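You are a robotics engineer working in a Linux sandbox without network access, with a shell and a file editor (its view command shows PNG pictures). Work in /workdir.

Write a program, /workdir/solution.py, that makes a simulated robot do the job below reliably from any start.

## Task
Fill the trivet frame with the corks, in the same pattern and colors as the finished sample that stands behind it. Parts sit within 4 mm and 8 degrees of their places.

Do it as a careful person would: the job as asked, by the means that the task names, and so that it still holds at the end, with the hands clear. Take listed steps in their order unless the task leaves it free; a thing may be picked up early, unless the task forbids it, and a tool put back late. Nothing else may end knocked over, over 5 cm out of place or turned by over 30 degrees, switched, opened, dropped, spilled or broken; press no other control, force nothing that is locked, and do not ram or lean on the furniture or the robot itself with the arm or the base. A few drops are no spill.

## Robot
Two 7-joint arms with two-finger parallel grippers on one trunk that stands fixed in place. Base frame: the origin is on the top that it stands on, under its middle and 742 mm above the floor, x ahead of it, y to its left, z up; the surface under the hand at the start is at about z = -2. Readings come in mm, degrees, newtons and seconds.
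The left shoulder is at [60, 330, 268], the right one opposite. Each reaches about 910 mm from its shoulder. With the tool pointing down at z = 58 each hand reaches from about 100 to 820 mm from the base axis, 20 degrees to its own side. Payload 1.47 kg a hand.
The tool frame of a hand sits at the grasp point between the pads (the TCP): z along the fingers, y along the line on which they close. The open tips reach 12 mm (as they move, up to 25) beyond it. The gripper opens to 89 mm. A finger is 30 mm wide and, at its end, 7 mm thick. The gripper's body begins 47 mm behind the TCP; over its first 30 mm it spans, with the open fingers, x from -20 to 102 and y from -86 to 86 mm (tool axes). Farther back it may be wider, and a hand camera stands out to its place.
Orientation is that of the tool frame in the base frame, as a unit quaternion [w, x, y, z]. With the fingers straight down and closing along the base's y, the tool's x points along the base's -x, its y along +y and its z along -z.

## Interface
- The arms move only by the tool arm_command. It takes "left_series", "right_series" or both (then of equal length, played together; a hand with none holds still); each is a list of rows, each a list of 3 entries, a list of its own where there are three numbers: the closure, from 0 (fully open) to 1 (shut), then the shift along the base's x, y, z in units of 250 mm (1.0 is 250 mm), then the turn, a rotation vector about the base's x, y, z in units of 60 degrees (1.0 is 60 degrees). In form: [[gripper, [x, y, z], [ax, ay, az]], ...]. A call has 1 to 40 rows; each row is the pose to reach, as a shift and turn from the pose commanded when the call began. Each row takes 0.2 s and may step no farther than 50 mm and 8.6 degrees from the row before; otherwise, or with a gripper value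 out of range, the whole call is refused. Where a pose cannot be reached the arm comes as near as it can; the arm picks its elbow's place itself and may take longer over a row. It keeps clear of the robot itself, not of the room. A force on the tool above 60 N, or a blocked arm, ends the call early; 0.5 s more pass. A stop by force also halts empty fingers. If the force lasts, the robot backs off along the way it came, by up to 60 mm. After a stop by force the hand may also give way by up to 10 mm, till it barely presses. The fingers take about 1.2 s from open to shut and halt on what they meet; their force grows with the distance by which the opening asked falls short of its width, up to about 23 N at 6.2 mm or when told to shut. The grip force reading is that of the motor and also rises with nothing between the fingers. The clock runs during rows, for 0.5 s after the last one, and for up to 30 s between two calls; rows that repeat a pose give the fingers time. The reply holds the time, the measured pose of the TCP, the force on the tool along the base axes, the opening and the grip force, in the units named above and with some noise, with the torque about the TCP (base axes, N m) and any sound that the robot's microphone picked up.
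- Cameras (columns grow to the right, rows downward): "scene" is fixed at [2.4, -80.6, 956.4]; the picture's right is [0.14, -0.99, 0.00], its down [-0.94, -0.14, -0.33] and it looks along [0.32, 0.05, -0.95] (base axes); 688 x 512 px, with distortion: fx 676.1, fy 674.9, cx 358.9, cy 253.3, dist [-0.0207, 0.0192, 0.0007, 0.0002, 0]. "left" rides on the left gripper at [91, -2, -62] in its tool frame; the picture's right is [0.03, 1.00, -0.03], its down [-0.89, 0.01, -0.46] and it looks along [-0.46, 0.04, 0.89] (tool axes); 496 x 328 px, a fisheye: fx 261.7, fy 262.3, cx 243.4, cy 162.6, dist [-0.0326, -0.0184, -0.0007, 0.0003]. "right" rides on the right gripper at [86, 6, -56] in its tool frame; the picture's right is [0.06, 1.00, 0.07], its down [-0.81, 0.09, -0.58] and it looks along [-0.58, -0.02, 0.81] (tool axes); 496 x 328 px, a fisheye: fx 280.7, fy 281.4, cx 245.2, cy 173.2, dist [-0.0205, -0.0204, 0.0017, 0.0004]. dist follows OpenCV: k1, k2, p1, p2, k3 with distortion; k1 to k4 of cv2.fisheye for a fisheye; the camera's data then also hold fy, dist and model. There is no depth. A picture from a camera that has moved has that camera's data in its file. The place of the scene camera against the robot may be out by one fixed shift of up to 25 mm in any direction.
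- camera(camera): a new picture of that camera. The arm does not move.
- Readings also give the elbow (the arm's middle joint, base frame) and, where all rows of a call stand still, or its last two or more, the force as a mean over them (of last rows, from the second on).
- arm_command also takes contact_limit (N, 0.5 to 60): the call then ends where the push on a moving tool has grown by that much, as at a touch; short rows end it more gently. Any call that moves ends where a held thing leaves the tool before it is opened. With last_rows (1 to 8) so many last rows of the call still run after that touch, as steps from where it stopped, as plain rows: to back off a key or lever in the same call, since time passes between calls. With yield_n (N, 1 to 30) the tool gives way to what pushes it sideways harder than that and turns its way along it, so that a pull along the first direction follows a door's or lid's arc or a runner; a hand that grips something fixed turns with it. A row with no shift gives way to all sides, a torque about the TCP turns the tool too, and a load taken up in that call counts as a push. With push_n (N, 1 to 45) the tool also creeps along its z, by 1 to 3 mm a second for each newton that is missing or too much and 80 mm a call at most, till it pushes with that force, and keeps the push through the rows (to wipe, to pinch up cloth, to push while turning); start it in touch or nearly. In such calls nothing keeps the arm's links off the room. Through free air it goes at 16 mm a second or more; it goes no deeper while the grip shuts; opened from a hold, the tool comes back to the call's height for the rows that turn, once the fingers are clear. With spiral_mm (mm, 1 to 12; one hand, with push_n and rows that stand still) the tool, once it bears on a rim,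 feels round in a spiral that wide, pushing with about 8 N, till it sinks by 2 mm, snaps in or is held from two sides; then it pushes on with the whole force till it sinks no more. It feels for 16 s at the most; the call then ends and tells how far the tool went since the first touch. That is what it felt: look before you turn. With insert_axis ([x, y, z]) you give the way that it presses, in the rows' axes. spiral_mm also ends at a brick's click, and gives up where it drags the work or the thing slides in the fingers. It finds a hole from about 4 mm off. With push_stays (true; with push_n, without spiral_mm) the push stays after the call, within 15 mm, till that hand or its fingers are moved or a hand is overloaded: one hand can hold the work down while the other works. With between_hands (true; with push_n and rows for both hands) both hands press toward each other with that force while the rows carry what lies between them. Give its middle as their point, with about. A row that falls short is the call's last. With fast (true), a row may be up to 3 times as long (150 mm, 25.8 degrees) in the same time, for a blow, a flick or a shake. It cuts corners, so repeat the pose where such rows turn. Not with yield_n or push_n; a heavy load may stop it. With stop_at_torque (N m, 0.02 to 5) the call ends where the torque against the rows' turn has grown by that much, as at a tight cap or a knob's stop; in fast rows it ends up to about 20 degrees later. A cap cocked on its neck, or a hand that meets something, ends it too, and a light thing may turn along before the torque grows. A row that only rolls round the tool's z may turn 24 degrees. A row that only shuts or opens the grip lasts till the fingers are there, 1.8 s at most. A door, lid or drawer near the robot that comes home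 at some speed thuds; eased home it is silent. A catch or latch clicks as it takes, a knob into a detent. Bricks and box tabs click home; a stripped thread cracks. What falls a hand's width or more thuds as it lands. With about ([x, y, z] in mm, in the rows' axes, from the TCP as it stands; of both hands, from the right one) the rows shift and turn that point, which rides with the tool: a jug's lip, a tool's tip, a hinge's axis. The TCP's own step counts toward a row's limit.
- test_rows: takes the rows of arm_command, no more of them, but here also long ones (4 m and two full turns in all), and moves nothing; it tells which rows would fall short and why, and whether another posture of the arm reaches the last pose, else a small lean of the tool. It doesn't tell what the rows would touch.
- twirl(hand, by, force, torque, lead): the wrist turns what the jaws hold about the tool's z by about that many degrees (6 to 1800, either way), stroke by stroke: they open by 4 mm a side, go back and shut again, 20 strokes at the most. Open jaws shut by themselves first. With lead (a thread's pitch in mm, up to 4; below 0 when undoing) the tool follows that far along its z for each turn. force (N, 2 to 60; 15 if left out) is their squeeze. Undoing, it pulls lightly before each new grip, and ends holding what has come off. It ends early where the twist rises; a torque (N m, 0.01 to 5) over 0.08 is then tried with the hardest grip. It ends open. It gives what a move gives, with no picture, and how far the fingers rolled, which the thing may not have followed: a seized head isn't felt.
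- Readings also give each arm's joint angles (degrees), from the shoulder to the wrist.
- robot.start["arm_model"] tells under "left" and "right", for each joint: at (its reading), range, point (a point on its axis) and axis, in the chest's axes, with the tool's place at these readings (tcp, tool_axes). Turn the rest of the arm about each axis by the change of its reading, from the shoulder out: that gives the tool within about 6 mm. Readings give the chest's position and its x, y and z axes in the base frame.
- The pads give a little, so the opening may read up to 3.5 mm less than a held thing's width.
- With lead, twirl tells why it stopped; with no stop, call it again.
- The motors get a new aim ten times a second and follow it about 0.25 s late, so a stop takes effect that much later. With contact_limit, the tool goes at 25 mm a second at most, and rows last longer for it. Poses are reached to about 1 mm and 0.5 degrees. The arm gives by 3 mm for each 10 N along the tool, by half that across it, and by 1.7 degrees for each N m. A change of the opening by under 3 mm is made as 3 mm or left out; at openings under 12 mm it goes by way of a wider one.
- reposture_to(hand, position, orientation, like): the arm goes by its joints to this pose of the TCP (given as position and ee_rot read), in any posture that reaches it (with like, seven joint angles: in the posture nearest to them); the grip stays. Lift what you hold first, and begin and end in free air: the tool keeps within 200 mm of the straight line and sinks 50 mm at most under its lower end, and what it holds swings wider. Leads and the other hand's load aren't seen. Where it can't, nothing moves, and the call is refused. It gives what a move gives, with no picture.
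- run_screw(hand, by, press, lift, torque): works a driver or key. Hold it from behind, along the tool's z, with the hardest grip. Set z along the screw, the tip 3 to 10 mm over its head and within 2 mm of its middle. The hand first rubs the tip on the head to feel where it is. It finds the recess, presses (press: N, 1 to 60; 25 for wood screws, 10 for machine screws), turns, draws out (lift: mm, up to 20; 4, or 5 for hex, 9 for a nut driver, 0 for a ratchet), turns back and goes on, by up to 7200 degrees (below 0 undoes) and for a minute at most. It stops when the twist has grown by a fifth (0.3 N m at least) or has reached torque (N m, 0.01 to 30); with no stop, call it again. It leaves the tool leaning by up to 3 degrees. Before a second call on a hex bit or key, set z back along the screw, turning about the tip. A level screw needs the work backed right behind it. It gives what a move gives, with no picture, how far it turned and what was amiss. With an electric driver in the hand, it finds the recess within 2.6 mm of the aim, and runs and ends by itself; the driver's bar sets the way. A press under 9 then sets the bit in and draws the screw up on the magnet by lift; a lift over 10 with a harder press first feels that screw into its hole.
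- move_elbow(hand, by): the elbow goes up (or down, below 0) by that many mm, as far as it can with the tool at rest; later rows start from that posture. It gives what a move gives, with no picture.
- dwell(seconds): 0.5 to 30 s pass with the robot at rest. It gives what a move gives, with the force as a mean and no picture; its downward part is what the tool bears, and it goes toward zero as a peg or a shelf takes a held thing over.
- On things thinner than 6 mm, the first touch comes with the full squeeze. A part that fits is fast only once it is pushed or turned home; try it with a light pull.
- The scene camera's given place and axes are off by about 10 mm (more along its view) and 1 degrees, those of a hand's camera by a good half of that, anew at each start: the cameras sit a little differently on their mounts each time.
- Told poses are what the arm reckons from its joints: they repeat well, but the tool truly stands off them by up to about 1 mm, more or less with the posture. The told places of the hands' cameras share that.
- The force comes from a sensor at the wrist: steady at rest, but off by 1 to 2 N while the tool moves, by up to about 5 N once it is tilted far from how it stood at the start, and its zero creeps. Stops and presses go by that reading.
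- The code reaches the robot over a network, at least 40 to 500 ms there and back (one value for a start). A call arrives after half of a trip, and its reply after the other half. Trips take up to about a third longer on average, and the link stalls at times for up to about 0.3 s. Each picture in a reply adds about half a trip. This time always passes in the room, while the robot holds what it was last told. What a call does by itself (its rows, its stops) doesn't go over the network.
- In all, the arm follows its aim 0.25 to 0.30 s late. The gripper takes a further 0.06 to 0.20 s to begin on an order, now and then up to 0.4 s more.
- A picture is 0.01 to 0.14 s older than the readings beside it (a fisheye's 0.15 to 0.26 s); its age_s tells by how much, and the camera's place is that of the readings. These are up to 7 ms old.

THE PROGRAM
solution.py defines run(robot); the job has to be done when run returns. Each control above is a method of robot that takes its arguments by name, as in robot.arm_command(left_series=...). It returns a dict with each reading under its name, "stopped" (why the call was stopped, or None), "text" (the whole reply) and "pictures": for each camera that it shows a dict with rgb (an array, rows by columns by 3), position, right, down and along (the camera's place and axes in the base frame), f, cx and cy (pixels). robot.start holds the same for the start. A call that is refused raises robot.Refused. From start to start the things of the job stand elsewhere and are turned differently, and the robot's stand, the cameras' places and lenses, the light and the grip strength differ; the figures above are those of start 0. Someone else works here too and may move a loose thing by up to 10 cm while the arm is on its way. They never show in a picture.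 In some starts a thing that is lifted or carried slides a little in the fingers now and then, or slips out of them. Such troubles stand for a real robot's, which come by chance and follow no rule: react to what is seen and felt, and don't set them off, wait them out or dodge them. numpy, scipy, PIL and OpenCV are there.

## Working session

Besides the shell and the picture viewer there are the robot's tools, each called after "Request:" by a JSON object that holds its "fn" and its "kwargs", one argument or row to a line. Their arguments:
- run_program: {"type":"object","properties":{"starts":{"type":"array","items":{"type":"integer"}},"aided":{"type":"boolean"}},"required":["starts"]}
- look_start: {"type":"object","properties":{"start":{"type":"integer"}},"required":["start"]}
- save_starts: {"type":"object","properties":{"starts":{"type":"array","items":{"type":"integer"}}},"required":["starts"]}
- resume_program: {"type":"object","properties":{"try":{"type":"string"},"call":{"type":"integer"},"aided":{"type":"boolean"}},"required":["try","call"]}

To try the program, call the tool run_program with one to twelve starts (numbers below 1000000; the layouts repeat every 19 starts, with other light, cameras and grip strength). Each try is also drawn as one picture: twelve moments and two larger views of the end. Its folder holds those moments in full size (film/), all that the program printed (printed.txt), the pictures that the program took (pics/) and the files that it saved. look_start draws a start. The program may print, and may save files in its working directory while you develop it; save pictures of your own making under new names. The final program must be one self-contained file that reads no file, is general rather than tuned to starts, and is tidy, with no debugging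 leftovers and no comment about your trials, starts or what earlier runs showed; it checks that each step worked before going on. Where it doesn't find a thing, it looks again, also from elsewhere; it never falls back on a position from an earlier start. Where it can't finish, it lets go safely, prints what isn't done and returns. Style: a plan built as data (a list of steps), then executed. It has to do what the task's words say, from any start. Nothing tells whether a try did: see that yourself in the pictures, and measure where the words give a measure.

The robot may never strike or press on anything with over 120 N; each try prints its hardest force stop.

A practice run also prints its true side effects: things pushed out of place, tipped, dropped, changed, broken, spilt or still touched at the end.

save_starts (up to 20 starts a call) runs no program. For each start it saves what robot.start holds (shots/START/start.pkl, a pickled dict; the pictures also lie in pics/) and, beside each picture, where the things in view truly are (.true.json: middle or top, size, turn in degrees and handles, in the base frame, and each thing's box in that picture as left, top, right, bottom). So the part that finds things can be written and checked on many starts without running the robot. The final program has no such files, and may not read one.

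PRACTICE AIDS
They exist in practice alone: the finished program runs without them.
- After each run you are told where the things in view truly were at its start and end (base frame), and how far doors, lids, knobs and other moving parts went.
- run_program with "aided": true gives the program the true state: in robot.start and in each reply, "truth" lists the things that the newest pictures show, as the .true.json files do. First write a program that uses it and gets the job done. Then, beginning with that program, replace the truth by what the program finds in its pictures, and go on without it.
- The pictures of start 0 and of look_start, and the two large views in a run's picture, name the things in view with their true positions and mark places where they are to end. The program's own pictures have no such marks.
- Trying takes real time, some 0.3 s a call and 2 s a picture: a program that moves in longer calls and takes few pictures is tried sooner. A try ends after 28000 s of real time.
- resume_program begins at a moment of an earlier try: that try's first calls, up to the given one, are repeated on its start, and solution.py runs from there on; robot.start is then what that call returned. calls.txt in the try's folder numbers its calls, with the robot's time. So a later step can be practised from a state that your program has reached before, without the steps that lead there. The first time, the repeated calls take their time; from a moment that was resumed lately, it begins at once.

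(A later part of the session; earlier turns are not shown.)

Request:
{"fn": "run_program", "kwargs": {
  "starts": [0,10]
}}

```text
start 0: the program ran to its end; ended at 1113 s after 721 calls; force stops 0; side effects: none; picture: runs/010_start0/film.png
truly, at the start (base frame, mm): trivet frame middle [339.0, 68.0, 10.0], turned -99.0 degrees; plain cork middle [442.0, 274.0, 17.0], turned 91.0 degrees; plain cork middle [439.0, 350.0, 17.0], turned 92.0 degrees; stained cork middle [394.0, -246.0, 17.0], turned 92.0 degrees; stained cork middle [387.0, -164.0, 17.0], turned 94.0 degrees; plain cork middle [393.0, 266.0, 17.0], turned 92.0 degrees; plain cork middle [390.0, 349.0, 17.0], turned 92.0 degrees; stained cork middle [342.0, -250.0, 17.0], turned 94.0 degrees; stained cork middle [336.0, -177.0, 17.0], turned 92.0 degrees; plain cork middle [343.0, 265.0, 17.0], turned 92.0 degrees; plain cork middle [340.0, 347.0, 17.0], turned 92.0 degrees; stained cork middle [290.0, -256.0, 17.0], turned 96.0 degrees; stained cork middle [284.0, -172.0, 17.0], turned 94.0 degrees; plain cork middle [293.0, 263.0, 17.0], turned 92.0 degrees; plain cork middle [290.0, 345.0, 17.0], turned 92.0 degrees; stained cork middle [238.0, -258.0, 17.0], turned 93.0 degrees
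truly, at the end (base frame, mm): trivet frame middle [339.0, 68.0, 10.0], turned -99.0 degrees; plain cork middle [442.0, 274.0, 17.0], turned 91.0 degrees; plain cork middle [439.0, 350.0, 17.0], turned 92.0 degrees; stained cork middle [341.0, -71.0, 9.0], turned -92.0 degrees; stained cork middle [294.0, 87.0, 21.0], turned -9.0 degrees; plain cork middle [382.0, 110.0, 21.0], turned 81.0 degrees; plain cork middle [389.0, 61.0, 21.0], turned 81.0 degrees; stained cork middle [330.0, 11.0, 21.0], turned 171.0 degrees; stained cork middle [344.0, 105.0, 21.0], turned 171.0 degrees; plain cork middle [330.0, 70.0, 21.0], turned 82.0 degrees; plain cork middle [288.0, 124.0, 21.0], turned 82.0 degrees; stained cork middle [290.0, -256.0, 17.0], turned 96.0 degrees; stained cork middle [333.0, 33.0, 21.0], turned 171.0 degrees; plain cork middle [274.0, 30.0, 21.0], turned 81.0 degrees; plain cork middle [368.0, 16.0, 21.0], turned 81.0 degrees; stained cork middle [238.0, -258.0, 17.0], turned 93.0 degrees

start 10: the program ran to its end; ended at 497 s after 253 calls; force stops 0; side effects: none; picture: runs/010_start10/film.png
truly, at the start (base frame, mm): trivet frame middle [312.0, 114.0, 6.0], turned -96.0 degrees; plain cork middle [529.0, 312.0, 13.0], turned 83.0 degrees; plain cork middle [537.0, 382.0, 13.0], turned 83.0 degrees; stained cork middle [425.0, -171.0, 16.0], turned 165.0 degrees; stained cork middle [426.0, -110.0, 13.0], turned 82.0 degrees; plain cork middle [476.0, 326.0, 13.0], turned 85.0 degrees; plain cork middle [483.0, 389.0, 13.0], turned 83.0 degrees; stained cork middle [361.0, -179.0, 13.0], turned 82.0 degrees; stained cork middle [372.0, -102.0, 13.0], turned 82.0 degrees; plain cork middle [450.0, 140.0,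 5.0], turned 94.0 degrees; plain cork middle [429.0, 395.0, 13.0], turned 83.0 degrees; stained cork middle [306.0, -172.0, 13.0], turned 82.0 degrees; stained cork middle [317.0, -95.0, 13.0], turned -98.0 degrees; plain cork middle [366.0, 330.0, 13.0], turned 84.0 degrees; plain cork middle [375.0, 401.0, 13.0], turned 83.0 degrees; stained cork middle [252.0, -164.0, 13.0], turned 82.0 degrees
truly, at the end (base frame, mm): trivet frame middle [312.0, 114.0, 6.0], turned -96.0 degrees; plain cork middle [345.0, 60.0, 17.0], turned 84.0 degrees; plain cork middle [537.0, 382.0, 13.0], turned 83.0 degrees; stained cork middle [425.0, -171.0, 16.0], turned 165.0 degrees; stained cork middle [426.0, -110.0, 13.0], turned 82.0 degrees; plain cork middle [476.0, 326.0, 13.0], turned 85.0 degrees; plain cork middle [483.0, 389.0, 13.0], turned 83.0 degrees; stained cork middle [361.0, -179.0, 13.0], turned 82.0 degrees; stained cork middle [264.0, 130.0, 17.0], turned -7.0 degrees; plain cork middle [367.0, 57.0, 17.0], turned 84.0 degrees; plain cork middle [377.0, 157.0, 17.0], turned 83.0 degrees; stained cork middle [306.0, -172.0, 13.0], turned 82.0 degrees; stained cork middle [317.0, -95.0, 13.0], turned -98.0 degrees; plain cork middle [311.0, 114.0, 17.0], turned 83.0 degrees; plain cork middle [355.0, 159.0, 17.0], turned -97.0 degrees; stained cork middle [252.0, -164.0, 13.0], turned 82.0 degrees
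```

```bash
cd /workdir; wc -l dev/src/*.py; ls runs | tail -8
```

```text
  117 dev/src/a_base.py
  170 dev/src/b_arm.py
  123 dev/src/c_view.py
  100 dev/src/d_cork.py
  161 dev/src/e_frame.py
   71 dev/src/f_sample.py
  131 dev/src/g_cell.py
  219 dev/src/h_look.py
  212 dev/src/i_hand.py
   88 dev/src/j_job.py
 1392 total
009_start11
009_start12
009_start14
009_start15
009_start17
009_start18
010_start0
010_start10
```

```bash
cd /workdir; grep -v '^$' runs/010_start10/printed.txt | cut -c1-220 | head -120
```

```text
[0] fold the arms away
[2] find the frame
[4] calibrate the left camera
[22] calibrate the right camera
[42] read the sample
[50] find the corks
[74] fill cell (-1, 1)
[77]     pick left [321.6 407.4  13.9] 9.0 moved [-0.3  0.7  0.1] z [-0.2  0.  -1. ] True [ 5.  -0.  27.6] 57
[83]     seat ((-1, 1), -1) held [ 5.7  0.2 27.9] 9.9 frame [312.2 112.5   6. ] -6.9 0.92 off [-0.1  1.3 28.9] z [ 0.  0. -1.]
[85]       down False height 1.0 off [-0.3 -0.4  0.7]
[89]     check (-1, 1) [(array([ 2.3, -0.3,  0.7]), 10.8, 0.74), (array([-8.5,  1.8, 19.4]), 6.4, 6.65)] 0.92
[89] cell (-1, 1): neither arm can reach the cell
[89] cell (-1, 1): neither arm can reach the cell
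[89] cell (-1, 1): neither arm can reach the cell
[89] cell (-1, 1): neither arm can reach the cell
[89] cell (-1, 1): neither arm can reach the cell
[89] cell (-1, 1): neither arm can reach the cell
[89] cell (-1, 1): neither arm can reach the cell
[89] fill cell (-1, -1)
[92]     pick left [274.1 171.1  40.2] 6.7 moved [2.2 1.7 4. ] z [-0.  -0.2 -1. ] True [-0.   0.  27.6] 57
[96] cell (-1, -1): the fingers did not close on the cork as expected
[99]     pick left [313.6 336.2  13.4] 8.7 moved [3.1 0.8 2.5] z [ 0.  0. -1.] True [ 0.   0.  27.6] 57
[105]     seat ((-1, -1), -1) held [ 0.  -0.4 27.5] 9.8 frame [312.8 112.9   5.3] -7.0 0.92 off [ 1.  -0.7 30.5] z [ 0.  0. -1.]
[107]       down False height 6.0 off [-0.6 -0.1  5.7]
[111]     check (-1, -1) [(array([ 1.4, -0. ,  1. ]), 10.2, 0.53), (array([-8.1,  2.2, 20.8]), 5.4, 7.0)] 0.96
[111] cell (-1, -1): neither arm can reach the cell
[111] cell (-1, -1): neither arm can reach the cell
[111] cell (-1, -1): neither arm can reach the cell
[111] cell (-1, -1): neither arm can reach the cell
[111] cell (-1, -1): neither arm can reach the cell
[111] cell (-1, -1): neither arm can reach the cell
[111] fill cell (0, 0)
[114] cell (0, 0): the cork does not lie as expected
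[116]     pick left [368.  330.1  13.9] 9.3 moved [1.  0.3 0.8] z [ 0.2 -0.  -1. ] True [-5.  -0.  27.6] 57
[122]     seat ((0, 0), -1) held [-5.3 -0.5 28.4] 9.8 frame [312.5 113.5   5.4] -6.9 0.86 off [-0.1 -0.7 29.8] z [ 0.  0. -1.]
[124]       down False height 1.8 off [-0.4 -0.   1.5]
[128]     check (0, 0) [(array([-11.4,  -0.4,   1.4]), 11.1, 3.6), (array([ 1.3,  2. , 21.1]), 6.9, 6.63)] 0.94
[128] cell (0, 0): neither arm can reach the cell
[128] cell (0, 0): neither arm can reach the cell
[128] cell (0, 0): neither arm can reach the cell
[128] cell (0, 0): neither arm can reach the cell
[128] cell (0, 0): neither arm can reach the cell
[128] cell (0, 0): neither arm can reach the cell
[128] fill cell (1, 1)
[131]     pick left [328.8 113.8  41.9] 6.3 moved [3.5 0.1 4.3] z [-0.  -0.1 -1. ] True [ 0.   0.  27.6] 57
[135] cell (1, 1): the fingers did not close on the cork as expected
[138]     pick left [376.1 401.   13.6] 8.8 moved [-0.5  0.1  1.1] z [-0.2  0.  -1. ] True [ 5.  -0.  27.6] 57
[145]     seat ((1, 1), -1) held [ 5.9 -1.  28.8] 9.6 frame [312.3 114.    5.4] -6.9 0.88 off [ 0.1  1.1 28.6] z [ 0.  0. -1.]
[147]       down False height 11.5 off [ 0.2  0.1 11.2]
[148]     seat ((1, 1), -1) held [ 4.5 -0.1 28.7] 10.2 frame [312.5 114.2   5.2] -6.9 0.93 off [ 1.5 -0.6 11.5] z [ 0.  0. -1.]
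[151]       down True height 1.1 off [-0.3 -0.3  0.8]
[155]     check (1, 1) [(array([-0.5,  0.1,  1. ]), 10.4, 0.35), (array([-13.3,  -2.2,  19.3]), 6.7, 7.37)] 0.9
[158]     pick left [430.  394.5  13.4] 9.1 moved [0.9 0.1 0.8] z [ 0.2 -0.  -1. ] True [-5.  -0.  27.6] 57
[164]     seat ((1, 1), 1) held [-5.2  0.1 28.7] 9.1 frame [312.6 114.4   5.9] -7.2 0.89 off [ 0.4 -0.3 28.2] z [ 0.  0. -1.]
[166]       down True height 0.6 off [-0.2 -0.2  0.3]
[170]     check (1, 1) [(array([-1.1, -0.1,  0.6]), 10.5, 0.39), (array([11.1, -2.3, 20.2]), 6.7, 7.24), (array([0.2, 0.2, 1. ]), 5.2, 0.32)] 0.91
[170] fill cell (1, -1)
[173]     pick left [391.2 152.3  43. ] 6.4 moved [1.6 0.  6. ] z [ 0.  0. -1.] True [ 0.   0.  27.6] 57
[177] cell (1, -1): the fingers did not close on the cork as expected
[182]     pick left [530.4 311.2  13.5] 9.0 moved [ 3.6 -0.6 -0.9] z [ 0.  0. -1.] True [ 0.   0.  27.6] 57
[188]     seat ((1, -1), -1) held [-0.6  0.1 28.6] 9.5 frame [312.6 114.1   5. ] -7.0 0.69 off [ 8.9 -0.3 29.7] z [-0.2  0.  -1. ]
[190]       down True height 1.4 off [-0.8  0.1  0.3]
[194]     check (1, -1) [(array([2.2, 0. , 1. ]), 8.7, 0.76)] 0.81
[199]     pick left [450.1 140.1   4.8] 11.8 moved [ 0.2  0.9 -0.5] z [ 0.2  0.  -1. ] True [ 5.   0.  27.6] 57
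[206]     seat ((1, -1), 1) held [ 5.5  0.2 28.3] 10.1 frame [313.3 114.2   5.3] -6.9 0.94 off [-0.8  0.4 28.7] z [ 0.  0. -1.]
[208]       down False height 0.4 off [-0.4  0.3  0.1]
[212]     check (1, -1) [(array([0.5, 0.1, 0.6]), 12.3, 0.25), (array([ 0.4, -0.5,  0.7]), 8.7, 0.28), (array([-7.8,  2.3, 20.4]), 7.8, 6.86)] 0.8
[212] fill cell (-1, 0)
[215]     pick left [ 371.3 -103.5   13.6] 9.7 moved [1.1 6.4 4.5] z [ 0.  0. -1.] True [ 0.   0.  27.6] 57
[222]     seat ((-1, 0), 1) held [-0.1  0.1 28.3] 8.3 frame [312.7 112.9   5.8] -6.9 0.98 off [-1.4  0.2 28.4] z [ 0.  0. -1.]
[224]       down True height 0.2 off [ 0.2 -0.3 -0.1]
[228]     check (-1, 0) [(array([-0.2, -0.9,  0.9]), 8.6, 0.41)] 0.92
[231]     pick left [263.3 -88.   13.2] 9.3 moved [5.5 3.6 2.9] z [ 0.  0. -1.] True [ 0.   0.  27.6] 57
[237]     seat ((-1, 0), -1) held [ 0.7 -0.5 27.1] 7.2 frame [312.9 113.3   5.3] -6.9 0.93 off [ 0.7 -0.8 29.6] z [ 0.  0. -1.]
[240]     seat ((-1, 0), -1) held [ 0.3 -0.2 27.7] 7.9 frame [312.5 112.7   5.5] -7.0 1.0 off [-2.7 -1.1 28.6] z [ 0.   0.1 -1. ]
[243]     seat ((-1, 0), -1) held [ 0.5 -0.1 27.7] 7.0 frame [312.7 113.4   5.2] -6.9 0.98 off [ 0.6 -0.6 30.1] z [ 0.  0. -1.]
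[246]     seat ((-1, 0), -1) held [ 0.7 -0.1 27.3] 7.6 frame [312.6 112.5   5.8] -7.0 0.98 off [-0.6 -0.1 29.2] z [ 0.  0. -1.]
[248]       down False height 2.1 off [-0.  -0.3 -0.7]
[252]     check (-1, 0) [(array([-0.2,  0.1,  1.5]), 8.9, 0.49), (array([ 0.3, -1. ,  1. ]), 6.5, 0.46)] 0.97
[252] fill cell (0, 1)
[252] cell (0, 1): neither arm can reach the cell
[252] cell (0, 1): neither arm can reach the cell
[252] cell (0, 1): neither arm can reach the cell
[252] cell (0, 1): neither arm can reach the cell
[252] cell (0, 1): neither arm can reach the cell
[252] cell (0, 1): neither arm can reach the cell
[252] cell (0, 1): neither arm can reach the cell
[252] cell (0, 1): neither arm can reach the cell
[252] fill cell (0, -1)
[252] cell (0, -1): neither arm can reach the cell
[252] cell (0, -1): neither arm can reach the cell
[252] cell (0, -1): neither arm can reach the cell
[252] cell (0, -1): neither arm can reach the cell
[252] cell (0, -1): neither arm can reach the cell
[252] cell (0, -1): neither arm can reach the cell
[252] cell (0, -1): neither arm can reach the cell
[252] cell (0, -1): neither arm can reach the cell
[252] fill cell (1, 0)
[252] cell (1, 0): neither arm can reach the cell
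[252] cell (1, 0): neither arm can reach the cell
[252] cell (1, 0): neither arm can reach the cell
[252] cell (1, 0): neither arm can reach the cell
[252] cell (1, 0): neither arm can reach the cell
[252] cell (1, 0): neither arm can reach the cell
[252] cell (1, 0): neither arm can reach the cell
[252] cell (1, 0): neither arm can reach the cell
[253] filled 8
[253] cpu 69
```

```bash
cd /workdir; cat dev/src/a_base.py dev/src/b_arm.py
```

```text
"""Fill the trivet frame with corks in the pattern of the finished sample.

Lengths are in mm and angles in degrees, in the robot's base frame unless said otherwise.
Each cork is pinched by the upper part of its flat ends, so that the fingers stay above the
cell's walls while it is lowered between them.
"""
import itertools
import time
from collections import namedtuple
from dataclasses import dataclass, replace
from functools import cached_property, lru_cache

import cv2
import numpy as np
from scipy import ndimage
from scipy.optimize import least_squares
from scipy.spatial.distance import cdist
from scipy.spatial.transform import Rotation

# Proportions of the kit; their common scale is measured on the frame.
CORK_LENGTH, CORK_RADIUS, RING_OFFSET = 45.0, 11.0, 16.7
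CELL, PITCH, FRAME_HALF = 46.3, 49.3, 84.45
FLOOR_HEIGHT, DIVIDER_HEIGHT, RIM_HEIGHT = 12.3, 9.0, 12.2
INNER_HALF = PITCH + CELL / 2
CELLS = list(itertools.product((-1, 0, 1), repeat=2))
BOARD_HEIGHT = 8.0

X, Y, Z = np.eye(3)
Pose = namedtuple("Pose", "position rotation")


class Setback(Exception):
    """A move or a look did not give what was expected; another way may still work."""


class GiveUp(Exception):
    """The job cannot go on."""


# ---------------------------------------------------------------- geometry

def turn(vector):
    """The rotation matrix of a rotation vector."""
    return cv2.Rodrigues(np.radians(np.asarray(vector, float)))[0]


def turn_between(start, end):
    return Rotation.from_matrix(end @ start.T).as_rotvec(degrees=True)


def unit(vectors):
    return vectors / (np.linalg.norm(vectors, axis=-1, keepdims=True) + 1e-12)


def distance(a, b):
    return float(np.linalg.norm(a - b))


def heading(vector):
    return float(np.degrees(np.arctan2(vector[1], vector[0])))


def wrap(angle, period=360.0):
    return (angle + period / 2) % period - period / 2


def lattice(xs, ys, zs=0.0):
    """All points with these coordinates, indexed by x, y and (if there are several) z."""
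    points = np.stack(np.meshgrid(xs, ys, zs, indexing="ij"), axis=-1).astype(float)
    return points[:, :, 0] if np.isscalar(zs) else points


def pointing_down(yaw, lean=0.0):
    """Fingers down with the camera on the side of yaw, then leant about the closing line."""
    return turn(yaw * Z) @ np.diag([1.0, -1.0, -1.0]) @ turn(lean * Y)


def placed(pose, points):
    return np.asarray(points, float) @ pose.rotation.T + pose.position


def seen_from(pose, points):
    return (points - pose.position) @ pose.rotation


def shifted(pose, shift):
    return Pose(pose.position + shift, pose.rotation)


def backed(pose, by):
    return shifted(pose, -by * pose.rotation[:, 2])


def apart(a, b):
    """How unlike two poses are, a degree counting as a millimetre."""
    return distance(a.position, b.position) + float(np.linalg.norm(turn_between(a.rotation, b.rotation)))


def line(start, end, step=30.0):
    """The poses on the straight way from start (left out) to end."""
    shift, spin = end.position - start.position, turn_between(start.rotation, end.rotation)
    count = int(np.ceil(max(np.linalg.norm(shift) / step, np.linalg.norm(spin) / 8.0, 1.0)))
    return [Pose(start.position + part * shift, turn(part * spin) @ start.rotation)
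            for part in np.arange(1, count + 1) / count]


def robust_fit(misses, start, stiffness, spread, rounds=3):
    """Gauss-Newton that discounts misses beyond spread; stiffness ties each value to zero."""
    values = np.array(start, float)
    for _ in range(rounds):
        miss = misses(values)
        slope = np.array([misses(values + 0.01 * step) - miss for step in np.eye(len(values))]) / 0.01
        weighted = slope / (1 + (miss / spread) ** 2)
        values -= np.linalg.solve(weighted @ slope.T + np.diag(stiffness), weighted @ miss + stiffness * values)
    return values


# ---------------------------------------------------------------- arms

FULL_OPENING = 88.8
FINGER_PARTS = [(15, 7, 0), (9, 12, 7), (10, 24, 36)]  # half width, thickness, distance from the tip
LOWEST_ELBOW = 360.0
FARTHEST_BACK = -45.0  # of the upper arm: no camera shows what stands behind the robot


def tip_reach(opening):
    """How far the fingertips stand beyond the TCP; they swing on an arc."""
    return float(np.interp(opening, [0, 22, 44, 60, 75, 89], [24.3, 25.0, 23.7, 21.1, 17.2, 12.3]))


def hand_outline(opening):
    """Points on the knuckles, body, camera and wrist, in the tool frame."""
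    half = opening / 2
    side = [(0, half + 22, -20), (0, half + 42, -50), (38, 50, -65), (-38, 50, -65),
            (75, 20, -60), (102, 20, -47), (125, 20, -78), (40, 40, -250), (-40, 40, -250)]
    return np.vstack([side, np.multiply(side, (1, -1, 1))])


def finger_clearance(pose, narrow, wide, points):
    """How far these points stay from the fingers while they move between two openings."""
    local = seen_from(pose, points)
    across, along, beyond = np.abs(local[:, 0]), np.abs(local[:, 1]), local[:, 2] - tip_reach(narrow)
    gaps = [np.max([across - width, narrow / 2 - along, along - wide / 2 - thickness, beyond + start], axis=0)
            for width, thickness, start in FINGER_PARTS]
    return float(np.min(gaps, initial=20.0))


class Arm:
    """One arm: its kinematics, the pose last asked of it and its latest readings."""

    def __init__(self, robot, side):
        self.robot, self.side = robot, side
        model, chest = robot.start["arm_model"][side], np.array(robot.start["chest position"])
        self.model_joints, self.limits = np.array(model["at"]), np.array(model["range"])
        self.limits[1, 0] = FARTHEST_BACK
        self.pivots, self.axes = np.array(model["point"]) + chest, np.array(model["axis"])
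        self.model_pose = Pose(np.array(model["tcp"]) + chest, np.array(model["tool_axes"]).T)
        self.shoulder = self.pivots[0]
        self.mount = np.zeros(6)
        self.opening = FULL_OPENING
        self.read(robot.start)
        self.aim = self.pose

    def read(self, reply):
        rotation = Rotation.from_quat(reply[f"{self.side}_ee_rot"], scalar_first=True).as_matrix()
        self.pose = Pose(np.array(reply[f"{self.side}_position"]), rotation)
        self.joints = np.array(reply[f"{self.side}_joint angles"])
        self.width = reply[f"{self.side}_width"]

    def forward(self, joints):
        """The tool's pose, its Jacobian and the elbow's place at these joint angles."""
        rotation, shift, pivots, axes = np.eye(3), np.zeros(3), [], []
        for pivot, axis, angle in zip(self.pivots, self.axes, joints - self.model_joints):
            pivots.append(rotation @ pivot + shift)
            axes.append(rotation @ axis)
            rotation = rotation @ turn(axis * angle)
            shift = pivots[-1] - rotation @ pivot
        pose = Pose(rotation @ self.model_pose.position + shift, rotation @ self.model_pose.rotation)
        axes = np.array(axes)
        jacobian = np.hstack([np.radians(np.cross(axes, pose.position - pivots)), 4 * axes]).T
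        return pose, jacobian, pivots[3]

    def miss(self, joints, goal):
        pose = self.forward(joints)[0]
        return np.r_[pose.position - goal.position, 4 * turn_between(goal.rotation, pose.rotation)]

    def posture(self, goal):
        """Elbow-up joint angles for a pose, well inside the joints' ranges, or None."""
        sense, bearing = np.sign(self.axes[0, 2]), heading(goal.position - self.shoulder)
        roll = sense * wrap(bearing - heading(goal.rotation[:, 0]))
        natural = np.array([sense * bearing, -10, 0, 140, 0, 40, roll])
        pull = np.array([6, 2, 20, 2, 10, 2, 10]) * 1e-3
        margin = np.array([20, 7, 20, 8, 20, 20, 15])
        low, high = self.limits[:, 0] + margin, self.limits[:, 1] - margin
        joints = least_squares(lambda q: np.r_[self.miss(q, goal), pull * (q - natural)],
                               np.clip(natural, low + 1, high - 1),
                               lambda q: np.vstack([self.forward(q)[1], np.diag(pull)]),
                               bounds=(low, high), max_nfev=40, ftol=1e-3).x
        easy = joints[3] > 35 and abs(joints[4]) < 40 and joints[5] > 14
        return joints if easy and np.linalg.norm(self.miss(joints, goal)) < 1 else None

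    def follow(self, joints, path):
        """The joint angles after following a path with the least joint motion, or None at a limit."""
        for goal in path:
            for _ in range(3):
                _, jacobian, elbow = self.forward(joints)
                miss = self.miss(joints, goal)
                step = -np.linalg.pinv(jacobian) @ miss
                if abs(joints[6] + step[6]) > max(abs(joints[6]), self.limits[6, 1] - 15):
                    step = np.r_[-np.linalg.pinv(jacobian[:, :6]) @ miss, 0.0]
                joints = joints + step
            inside = (joints > self.limits[:, 0] + 2).all() and (joints < self.limits[:, 1] - 2).all()
            if not inside or elbow[2] < LOWEST_ELBOW or np.linalg.norm(self.miss(joints, goal)) > 1:
                return None
        return joints

    def arc(self, first, last, lag=1):
        """The poses between two postures; with lag over 1 the wrist rolls late, under 1 early."""
        parts = np.linspace(0, 1, 3 + int(np.max(np.abs(last - first) / (3, 3, 7, 3, 7, 7, 7))))[1:-1]
        return [self.forward(first + (last - first) * part ** np.array([1, 1, 1, 1, 1, 1, lag]))[0] for part in parts]

    def can_go(self, start, end):
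        joints = self.posture(start)
        return joints is not None and self.follow(joints, line(start, end)) is not None

    def play(self, path, guard=None):
        """Follow a path row by row. True if it ran to its end, False if it was stopped."""
        options = {"contact_limit": guard} if guard else {}
        closure = float(np.clip(1 - self.opening / FULL_OPENING, 0, 1))
        while path:
            rows = []
            for pose in path[:40]:
                spin = turn_between(self.aim.rotation, pose.rotation)
                if np.linalg.norm(spin) > 160:
                    break
                rows.append([closure, ((pose.position - self.aim.position) / 250).tolist(), (spin / 60).tolist()])
            way, path = [self.aim] + path[:len(rows)], path[len(rows):]
            reply = self.robot.arm_command(**{f"{self.side}_series": rows}, **options)
            self.read(reply)
            self.aim = way[-1]
            if reply["stopped"]:
                passed = [pose for a, b in zip(way, way[1:]) for pose in [a] + line(a, b, 0.2)]
                self.aim = min(passed, key=lambda pose: distance(pose.position, self.pose.position))
                if "measured" in reply["stopped"] or not self.is_at_aim():
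                    self.aim = self.pose
                return False
            if not self.is_at_aim():
                self.aim = self.pose
                raise Setback(f"the {self.side} arm fell short of its aim")
        return True

    def is_at_aim(self):
        return (distance(self.aim.position, self.pose.position) < 3
                and np.linalg.norm(turn_between(self.aim.rotation, self.pose.rotation)) < 2)

    def move(self, goal, step=20.0, guard=None):
        """Go straight to a pose; with guard, stop at a touch of that force."""
        if self.follow(self.joints, line(self.aim, goal)) is None:
            raise Setback(f"the {self.side} arm cannot go straight there")
        return self.play(line(self.aim, goal, step), guard)

    def swing(self, goal, joints):
        """Go to a pose by the joints, ending in this posture."""
        orientation = Rotation.from_matrix(goal.rotation).as_quat(scalar_first=True)
        try:
            reply = self.robot.reposture_to(hand=self.side, position=goal.position.tolist(),
                                            orientation=orientation.tolist(), like=joints.tolist())
        except self.robot.Refused as refusal:
            raise Setback(f"the {self.side} arm: {refusal}") from refusal
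        self.read(reply)
        self.aim = goal
        if not self.is_at_aim():
            self.aim = self.pose
        return self.aim is goal

    def set_fingers(self, opening):
        if opening != self.opening:
            self.opening = opening
            self.play([self.aim])

    def look(self):
        """A picture from the hand's camera, taken once the arm has come to rest."""
        time.sleep(0.3)
        picture = self.robot.camera(camera=self.side)["pictures"][self.side]
        return View(picture, self.mount, self.pose, self.width)
```

```bash
cd /workdir; cat dev/src/c_view.py dev/src/d_cork.py dev/src/e_frame.py
```

```text
# ---------------------------------------------------------------- pictures

PROFILE_STEP = 0.25
WARM, STAINED = 0.2, 0.08


def warmth(rgb):
    """High on wood and cork, near zero on the table and the cells' floor, in light and shade."""
    return (rgb[..., 0] - rgb[..., 2]) / (rgb[..., 0] + rgb[..., 2] + 12)


def staining(rgb):
    """Positive on a wine-stained cork, about zero or less on everything else in the kit."""
    return (rgb[..., 0] + 2 * rgb[..., 2] - 3 * rgb[..., 1]) / (rgb.sum(-1) + 18)


def kit_coloured(rgb):
    return (warmth(rgb) > WARM) | (staining(rgb) > STAINED)


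def sample(image, pixels):
    flat = pixels.reshape(len(pixels), -1, 2).astype(np.float32)
    values = cv2.remap(image, flat, None, cv2.INTER_CUBIC, borderMode=cv2.BORDER_REPLICATE)
    return values.reshape(pixels.shape[:-1] + image.shape[2:])


class View:
    """A picture with its camera; mount corrects the camera's told place and axes."""

    def __init__(self, picture, mount=np.zeros(6), tool=None, opening=FULL_OPENING):
        self.picture, self.tool, self.opening = picture, tool, opening
        self.rgb = np.asarray(picture["rgb"], np.float32)
        told = Pose(np.array(picture["position"]),
                    np.array([picture["right"], picture["down"], picture["along"]]).T)
        self.camera = Pose(placed(told, mount[:3]), told.rotation @ turn(mount[3:]))

    def project(self, points):
        local = seen_from(self.camera, points)
        flat = local[..., :2] / np.maximum(local[..., 2:], 1.0)
        radius = np.linalg.norm(flat, axis=-1, keepdims=True) + 1e-9
        k = self.picture.get("dist", np.zeros(5))
        if self.picture.get("model") == "fisheye":
            angle = np.arctan(radius)
            flat = flat * angle / radius * np.polyval([k[3], k[2], k[1], k[0], 1], np.minimum(angle, 1.3) ** 2)
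        else:
            flat = flat * np.polyval([k[4], k[1], k[0], 1], np.minimum(radius, 1.0) ** 2)
        focal = self.picture["f"], self.picture.get("fy", self.picture["f"])
        return flat * focal + (self.picture["cx"], self.picture["cy"])

    def ground(self, height):
        """A lattice of points at this height, about three pixels apart in the picture."""
        angles = lattice(np.arange(-1.0, 1.0, 0.011), np.arange(-0.66, 0.66, 0.011))
        radius = np.linalg.norm(angles, axis=-1, keepdims=True)
        rays = (angles * np.sinc(radius / np.pi) + np.cos(radius) * Z) @ self.camera.rotation.T
        return self.camera.position + rays * (height - self.camera.position[2]) / np.minimum(rays[..., 2:], -0.01)

    @cached_property
    def usable(self):
        """The pixels that show the room rather than the fingers or the lens's black corners."""
        regions = ndimage.label(cv2.blur(self.rgb, (3, 3)).max(-1) < 9)[0]
        corners = regions[::regions.shape[0] - 1, ::regions.shape[1] - 1]
        hidden = np.isin(regions, corners[corners > 0]).astype(np.uint8)
        if self.tool is not None:
            half, tip = self.opening / 2, tip_reach(self.opening)
            for side, (width, thickness, end) in itertools.product((-1, 1), FINGER_PARTS):
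                box = lattice([-width, width], [side * half, side * (half + thickness)], [tip - end, tip - 60])
                self.fill(hidden, placed(self.tool, box), 1)
        return ndimage.binary_erosion(hidden == 0, iterations=3).astype(np.uint8)

    @lru_cache(maxsize=8)
    def strokes(self, blur):
        """Each pixel's dark line and edge, both as vectors at twice the angle of their normals."""
        if blur:
            return cv2.GaussianBlur(self.strokes(0.0), (0, 0), blur)
        logs = cv2.GaussianBlur(np.log(self.rgb + 15), (0, 0), 0.7) * np.float32((0.7, 0.7, 0.4))
        down, right = np.gradient(logs, axis=(0, 1))
        edge = ((right + 1j * down) ** 2).sum(-1)
        red = logs[..., 0]
        depth = cv2.morphologyEx(red, cv2.MORPH_BLACKHAT, np.ones((5, 5), np.uint8))
        bend = cv2.Sobel(red, -1, 2, 0) - cv2.Sobel(red, -1, 0, 2) + 2j * cv2.Sobel(red, -1, 1, 1)
        slope = np.sqrt(np.abs(edge))
        fields = [self.usable * size * np.exp(1j * np.angle(field))
                  for size, field in ((np.log1p(depth / 0.03), bend), (2.2 * slope / (slope + 0.05), edge))]
        return np.dstack([part for field in fields for part in (field.real, field.imag)]).astype(np.float32)

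    def fill(self, image, points, value):
        pixels = np.round(self.project(points.reshape(-1, 3))).astype(np.int32)
        cv2.fillConvexPoly(image, cv2.convexHull(pixels), value)

    def shows(self, points, corks=()):
        """Which points lie in the picture, and not behind the fingers or these corks."""
        usable = self.usable.copy()
        for cork in corks:
            self.fill(usable, cork.surface(1.5), 0)
        pixels = np.clip(np.round(self.project(points)), 0, np.array(usable.shape[::-1]) - 1).astype(int)
        return usable[pixels[..., 1], pixels[..., 0]] > 0

    def colours(self, points):
        return np.maximum(sample(self.rgb, self.project(points)), 0)

    def profiles(self, points, tangents, reach):
        """Colours across edges: the edges' pixels, their normals, the offsets and the colours there."""
        pixels = self.project(points)
        along = unit(self.project(points + 0.5 * tangents) - pixels)
        normals = along[:, ::-1] * (1, -1)
        offsets = np.arange(-reach - 2.5, reach + 2.6, PROFILE_STEP)
        across = pixels[:, None] + offsets[:, None] * normals[:, None]
        colours = np.mean([sample(self.rgb, across + shift * along[:, None]) for shift in (-1, 0, 1)], axis=0)
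        return pixels, normals, offsets, np.maximum(colours, 0)


def derivative(profiles, order=1, blur=0.7):
    return ndimage.gaussian_filter1d(profiles - profiles.mean(1, keepdims=True), blur / PROFILE_STEP,
                                     axis=1, order=order, mode="nearest") / PROFILE_STEP ** order


def strongest(response, offsets, reach):
    """Offset and height of each profile's best peak within reach; nearer peaks are preferred."""
    peaks = (response >= ndimage.maximum_filter1d(response, 3, axis=1)) & (np.abs(offsets) <= reach)
    best = np.argmax(response * peaks * (1 - 0.5 * (offsets / reach) ** 2), axis=1)
    return offsets[best], (response * peaks)[np.arange(len(best)), best]


# ---------------------------------------------------------------- corks

LIKELY, CERTAIN = 5.0, 6.2


@dataclass(eq=False)
class Cork:
    position: np.ndarray
    axis: np.ndarray
    scale: float
    stained: bool = False
    likeness: float = 0.0

    def surface(self, grow=0.0):
        side = unit(np.cross(self.axis, Z if abs(self.axis[2]) < 0.9 else X))
        angles = np.radians(np.arange(0, 360, 15))[:, None]
        ring = (CORK_RADIUS * self.scale + grow) * (np.cos(angles) * side + np.sin(angles) * np.cross(side, self.axis))
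        return (self.spine(CORK_LENGTH / 2 * self.scale + grow)[:, None] + ring).reshape(-1, 3)

    def spine(self, half):
        return self.position + np.linspace(-half, half, 13)[:, None] * self.axis

    def overlaps(self, other):
        return cdist(self.spine(14 * self.scale), other.spine(14 * other.scale)).min() < 16 * self.scale


def cork_strokes(eye, positions, axes, scale, count):
    """Points along the two rings, sides and ends of corks and over their bodies, as seen from eye."""
    steps, ones = np.linspace(-1, 1, count), np.ones(count)
    strokes = [[(sign * RING_OFFSET * ones, np.arcsin(0.96 * steps), CORK_RADIUS * ones),
                (19 * steps, sign * 1.51 * ones, CORK_RADIUS * ones),
                (sign * (CORK_LENGTH / 2 - 0.3) * ones, steps, (CORK_RADIUS - 1.5) * ones),
                (sign * (CORK_LENGTH / 2 - 0.3) * ones, steps + np.pi, (CORK_RADIUS - 1.0) * ones),
                (13 * steps, sign * 0.55 * steps, CORK_RADIUS * ones)] for sign in (-1, 1)]
    along, angle, radius = np.transpose(strokes, (2, 1, 0, 3)).reshape(3, -1, count)
    local = scale * np.stack([along, radius * np.cos(angle), radius * np.sin(angle)], axis=-1)
    sides = unit(np.cross(axes, eye - positions))
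    return positions[:, None, None] + local @ np.stack([axes, np.cross(sides, axes), sides], axis=1)[:, None]


def cork_likeness(view, positions, axes, scale, blur=0.0, count=13):
    """How well the picture shows two dark rings, an outline and an even body for each of these corks."""
    pixels = view.project(cork_strokes(view.camera.position, positions, axes, scale, count))
    seen = sample(view.strokes(blur), pixels)
    x, y = np.moveaxis(unit(np.gradient(pixels, axis=2)), -1, 0)
    doubled = np.stack([y * y - x * x, -2 * x * y], axis=-1)
    rings = (seen[:, :2, :, :2] * doubled[:, :2]).sum(-1).mean(-1)
    sides, near, far = np.split((seen[:, 2:8, :, 2:] * doubled[:, 2:8]).sum(-1).mean(-1), 3, axis=1)
    body = np.linalg.norm(seen[:, 8:, :, 2:], axis=-1).mean((1, 2))
    return (1.2 * rings.sum(1) + 0.5 * rings.min(1) + 0.7 * sides.sum(1) + 0.5 * sides.min(1)
            + 0.7 * np.maximum(near, far).sum(1) - 2.0 * body)


def fit_cork(view, guess, freedom=(2.5, 2.5, 6.0, 10.0, 7.0)):
    """The likeliest cork near a guess; freedom is in mm along, across and in depth, then turn and tilt."""
    side = unit(np.cross(Z if abs(guess.axis[2]) < 0.9 else X, guess.axis))
    shifts = np.array([guess.axis, side, unit(view.camera.position - guess.position)])
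    turns = np.radians([side, np.cross(guess.axis, side)])
    random = np.random.default_rng(0)
    mean, spread = np.zeros(5), 0.4 * np.eye(5)
    for blur in [1.0] * 3 + [0.0] * 6:
        tries = random.multivariate_normal(mean, spread, 200)
        positions = guess.position + (tries * freedom)[:, :3] @ shifts
        axes = unit(guess.axis + (tries * freedom)[:, 3:] @ turns)
        likeness = cork_likeness(view, positions, axes, guess.scale, blur)
        best = np.argsort(0.08 * (tries ** 2).sum(1) - likeness)[:20]
        spread = (tries[best] - mean).T @ (tries[best] - mean) / len(best)
        mean = tries[best].mean(0)
    cork = Cork(positions[best].mean(0), unit(axes[best].mean(0)), guess.scale)
    colour = np.median(view.colours(cork.spine(12.0)), axis=0)
    cork.stained = bool(staining(colour) > STAINED)
    cork.likeness = float(likeness[best[0]] + cork.stained) if kit_coloured(colour) else 0.0
    return cork


def find_corks(view, height, scale, wanted):
    """The corks whose middles lie at about this height, at places that pass the test wanted."""
    places = view.ground(height)
    possible = kit_coloured(view.colours(places)) & view.shows(places) & wanted(places)
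    possible &= np.linalg.norm(places - view.camera.position, axis=-1) < 1.8 * (view.camera.position[2] - height)
    if not possible.any():
        return []
    axes = [turn(yaw * Z) @ X for yaw in range(0, 180, 12)]
    likeness = np.zeros(possible.shape + (len(axes),))
    for index, axis in enumerate(axes):
        likeness[possible, index] = cork_likeness(view, places[possible], np.tile(axis, (possible.sum(), 1)), scale, 1.5, 5)
    peaks = np.argwhere((likeness == ndimage.maximum_filter(likeness, 3, mode="wrap")) & (likeness > 1.0))
    peaks = sorted(peaks, key=lambda peak: -likeness[tuple(peak)])[:50]
    return distinct([fit_cork(view, Cork(places[i, j], axes[k], scale)) for i, j, k in peaks])


def distinct(corks):
    """The likely ones of these corks; of several in one place, the likeliest."""
    kept = []
    for cork in sorted(corks, key=lambda cork: -cork.likeness):
        if cork.likeness > LIKELY and not any(cork.overlaps(other) for other in kept):
            kept.append(cork)
    return kept


# ---------------------------------------------------------------- the frame

Slot = namedtuple("Slot", "cell half stained along_y")


@dataclass(eq=False)
class Frame:
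    """The trivet frame: its pose is that of the middle of its floor."""
    position: np.ndarray
    rotation: np.ndarray
    scale: float
    support: float = 0.0

    @property
    def yaw(self):
        return heading(self.rotation[:, 0])

    @property
    def table(self):
        return self.position[2] - FLOOR_HEIGHT * self.scale

    def at(self, points):
        """Where points given in the kit's proportions lie."""
        return placed(self, self.scale * np.asarray(points, float))

    def covers(self, points, grow=0.0):
        return np.abs(seen_from(self, points)[..., :2]).max(-1) < FRAME_HALF * self.scale + grow

    def top(self, points):
        """The height of the frame under these points; -inf beside it."""
        local = np.abs(seen_from(self, points)[..., :2]) / self.scale
        on_divider = (np.abs(local - PITCH / 2) < (PITCH - CELL) / 2).any(-1)
        height = np.select([local.max(-1) > FRAME_HALF, local.max(-1) > INNER_HALF, on_divider],
                           [-np.inf, RIM_HEIGHT, DIVIDER_HEIGHT], 0.0)
        return self.position[2] + self.scale * height

    def cork_in(self, slot):
        """A cork as it is to lie in this slot."""
        along, across = (Y, X) if slot.along_y else (X, Y)
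        middle = PITCH * np.append(slot.cell, 0) + slot.half * (CORK_RADIUS + 0.4) * across + CORK_RADIUS * Z
        return Cork(self.at(middle), self.rotation @ along, self.scale, slot.stained)

    def borders(self, eye):
        """Points where wood borders on floor or table as seen from eye, and the ways into the wood."""
        eye = seen_from(self, eye) / self.scale
        points, inward = [], []
        for out in (X, Y, -X, -Y):
            along = np.cross(Z, out)
            outer_height = RIM_HEIGHT if eye @ out < FRAME_HALF else 0.0
            for place in np.linspace(-0.92, 0.92, 24):
                points.append(FRAME_HALF * (out + place * along) + outer_height * Z)
                inward.append(-out)
            for (row, column), place in itertools.product(CELLS, np.linspace(-0.36, 0.36, 6)):
                wall = row * PITCH + CELL / 2
                height = 0.0 if eye @ out < wall else RIM_HEIGHT if row == 1 else DIVIDER_HEIGHT
                points.append(wall * out + (column * PITCH + place * CELL) * along + height * Z)
                inward.append(out)
        return self.at(points), np.array(inward) @ self.rotation.T


def fit_frame(view, guess, filled=(), corks=(), stiffness=(0, 0, 0, 100, 100, 0)):
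    """Draw a guess of the frame onto its edges; support tells what share of them was found.

    The corks in the filled slots and the other corks hide edges; stiffness ties the pose to the guess."""
    def moved(change):
        return replace(guess, position=guess.position + change[:3], rotation=turn(change[3:]) @ turn(guess.yaw * Z))

    change = np.zeros(6)
    for reach in (7, 4, 2, 1.5):
        frame = moved(change)
        points, inward = frame.borders(view.camera.position)
        beside = points - 1.5 * inward
        rays = view.camera.position - beside
        steps = beside[:, None] + np.arange(1.0, 14.0)[:, None] * (rays / rays[:, 2:])[:, None]
        visible = view.shows(beside, [*map(frame.cork_in, filled), *corks]) & (frame.top(steps) < steps[..., 2]).all(1)
        if visible.sum() < 20:
            return replace(guess, support=0.0)
        points, inward = points[visible], inward[visible]
        pixels, normals, offsets, colours = view.profiles(points, np.cross(inward, Z), reach)
        rise = derivative(warmth(colours))
        contrast = np.linalg.norm(derivative(colours) * (0.3, 0.5, 1.0), axis=-1)
        offset, strength = strongest((rise if reach > 2 else contrast) * (rise > 0.015), offsets, reach)
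        found = strength > 0
        local, targets = seen_from(frame, points[found]), (pixels + offset[:, None] * normals)[found]

        def misses(change):
            return ((view.project(placed(moved(change), local)) - targets) * normals[found]).sum(1)

        change = robust_fit(misses, change, np.add(stiffness, 0.01), reach / 4)
    found[found] = np.abs(misses(change)) < 0.9
    crosswise = np.abs(inward @ frame.rotation[:, 0]) > 0.5
    support = min(found[group].sum() / max(group.sum(), 10) for group in (crosswise, ~crosswise))
    return replace(moved(change), support=support)


def spot_frame(view, around, span, scales, filled=()):
    """Rough guesses of the frame near a place, best first; filled lists the slots that hold corks."""
    size = 2.5
    steps = np.arange(-span - 100, span + 100, size)
    ground = around + lattice(steps, steps, DIVIDER_HEIGHT)
    warm = cv2.GaussianBlur(np.clip(warmth(view.rgb), 0, 0.6), (0, 0), 0.8)
    warm = cv2.GaussianBlur(sample(warm, view.project(ground)) * view.shows(ground), (0, 0), 1.0)
    warm += np.indices(warm.shape).sum(0) % 2 * np.float32(0.06)
    patch = lattice(np.arange(-39, 40) * size, np.arange(-39, 40) * size)
    best, guesses = [], []
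    options = list(itertools.product(np.arange(0, 360 if filled else 90, 3.0), scales))
    for yaw, scale in options:
        local = (patch @ turn(yaw * Z))[..., :2] / scale
        wood = np.abs(local).max(-1) < FRAME_HALF
        template = wood.astype(np.float32)
        for cell in CELLS:
            inside = np.abs(local - np.multiply(cell, PITCH)).max(-1) < CELL / 2 - 1
            template[inside] = 0.15 + 0.3 * sum(slot.cell == cell for slot in filled)
        best.append(cv2.matchTemplate(warm, cv2.GaussianBlur(template, (0, 0), 1.0), cv2.TM_CCOEFF_NORMED))
    match, choice = np.max(best, axis=0), np.argmax(best, axis=0)
    for i, j in zip(*np.nonzero((match == ndimage.maximum_filter(match, 15)) & (match > 0.35))):
        yaw, scale = options[choice[i, j]]
        guesses.append(Frame(ground[i + 39, j + 39] - DIVIDER_HEIGHT * Z, turn(yaw * Z), scale, float(match[i, j])))
    return sorted(guesses, key=lambda frame: -frame.support)[:3]


def turned_like(frame, yaw):
    """The same square frame, described with the quarter turn that brings it nearest to yaw."""
    return replace(frame, rotation=frame.rotation @ turn(90 * round(wrap(yaw - frame.yaw) / 90) * Z))


def solve_mount(views, frames):
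    """The camera's mount error and the frame that make sightings from several poses agree.

    Returns the mount, the frame and the largest disagreement that is left."""
    def misses(values):
        rows = []
        for view, frame in zip(views, frames):
            camera = View(view.picture, values[:6]).camera
            position = placed(camera, seen_from(view.camera, frame.position) * values[10] / frame.scale)
            rotation = camera.rotation @ view.camera.rotation.T @ frame.rotation
            rows.append(np.r_[position - values[6:9], 2.5 * turn_between(turn(values[9] * Z), rotation)])
        return np.array(rows)

    start = np.r_[np.zeros(6), frames[0].position, frames[0].yaw, frames[0].scale]
    values = least_squares(lambda v: np.r_[misses(v).ravel(), 0.06 * v[:3], 0.5 * v[3:6]], start, x_scale="jac").x
    return values[:6], Frame(values[6:9], turn(values[9] * Z), values[10], 1.0), np.abs(misses(values)).max()


def long_rail_evidence(view, frame):
    """For each corner in sight, how much more its joint looks as if the long rails ran along x."""
    evidence = []
    for signs in itertools.product((-1, 1), repeat=2):
        darkness = []
        for along, across in ((X, Y), (Y, X)):
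            seam = INNER_HALF * across + (INNER_HALF + np.linspace(3, 9, 5))[:, None] * along
            points = frame.at(seam * (*signs, 0) + RIM_HEIGHT * Z)
            if view.shows(points).all():
                _, _, offsets, colours = view.profiles(points, frame.rotation @ along, 1.0)
                ridge = derivative(np.log(colours[..., 0] + 12), 2).mean(0)
                darkness.append(ridge[np.abs(offsets) <= 1].max())
        if len(darkness) == 2:
            evidence.append(darkness[0] - darkness[1])
    return evidence
```

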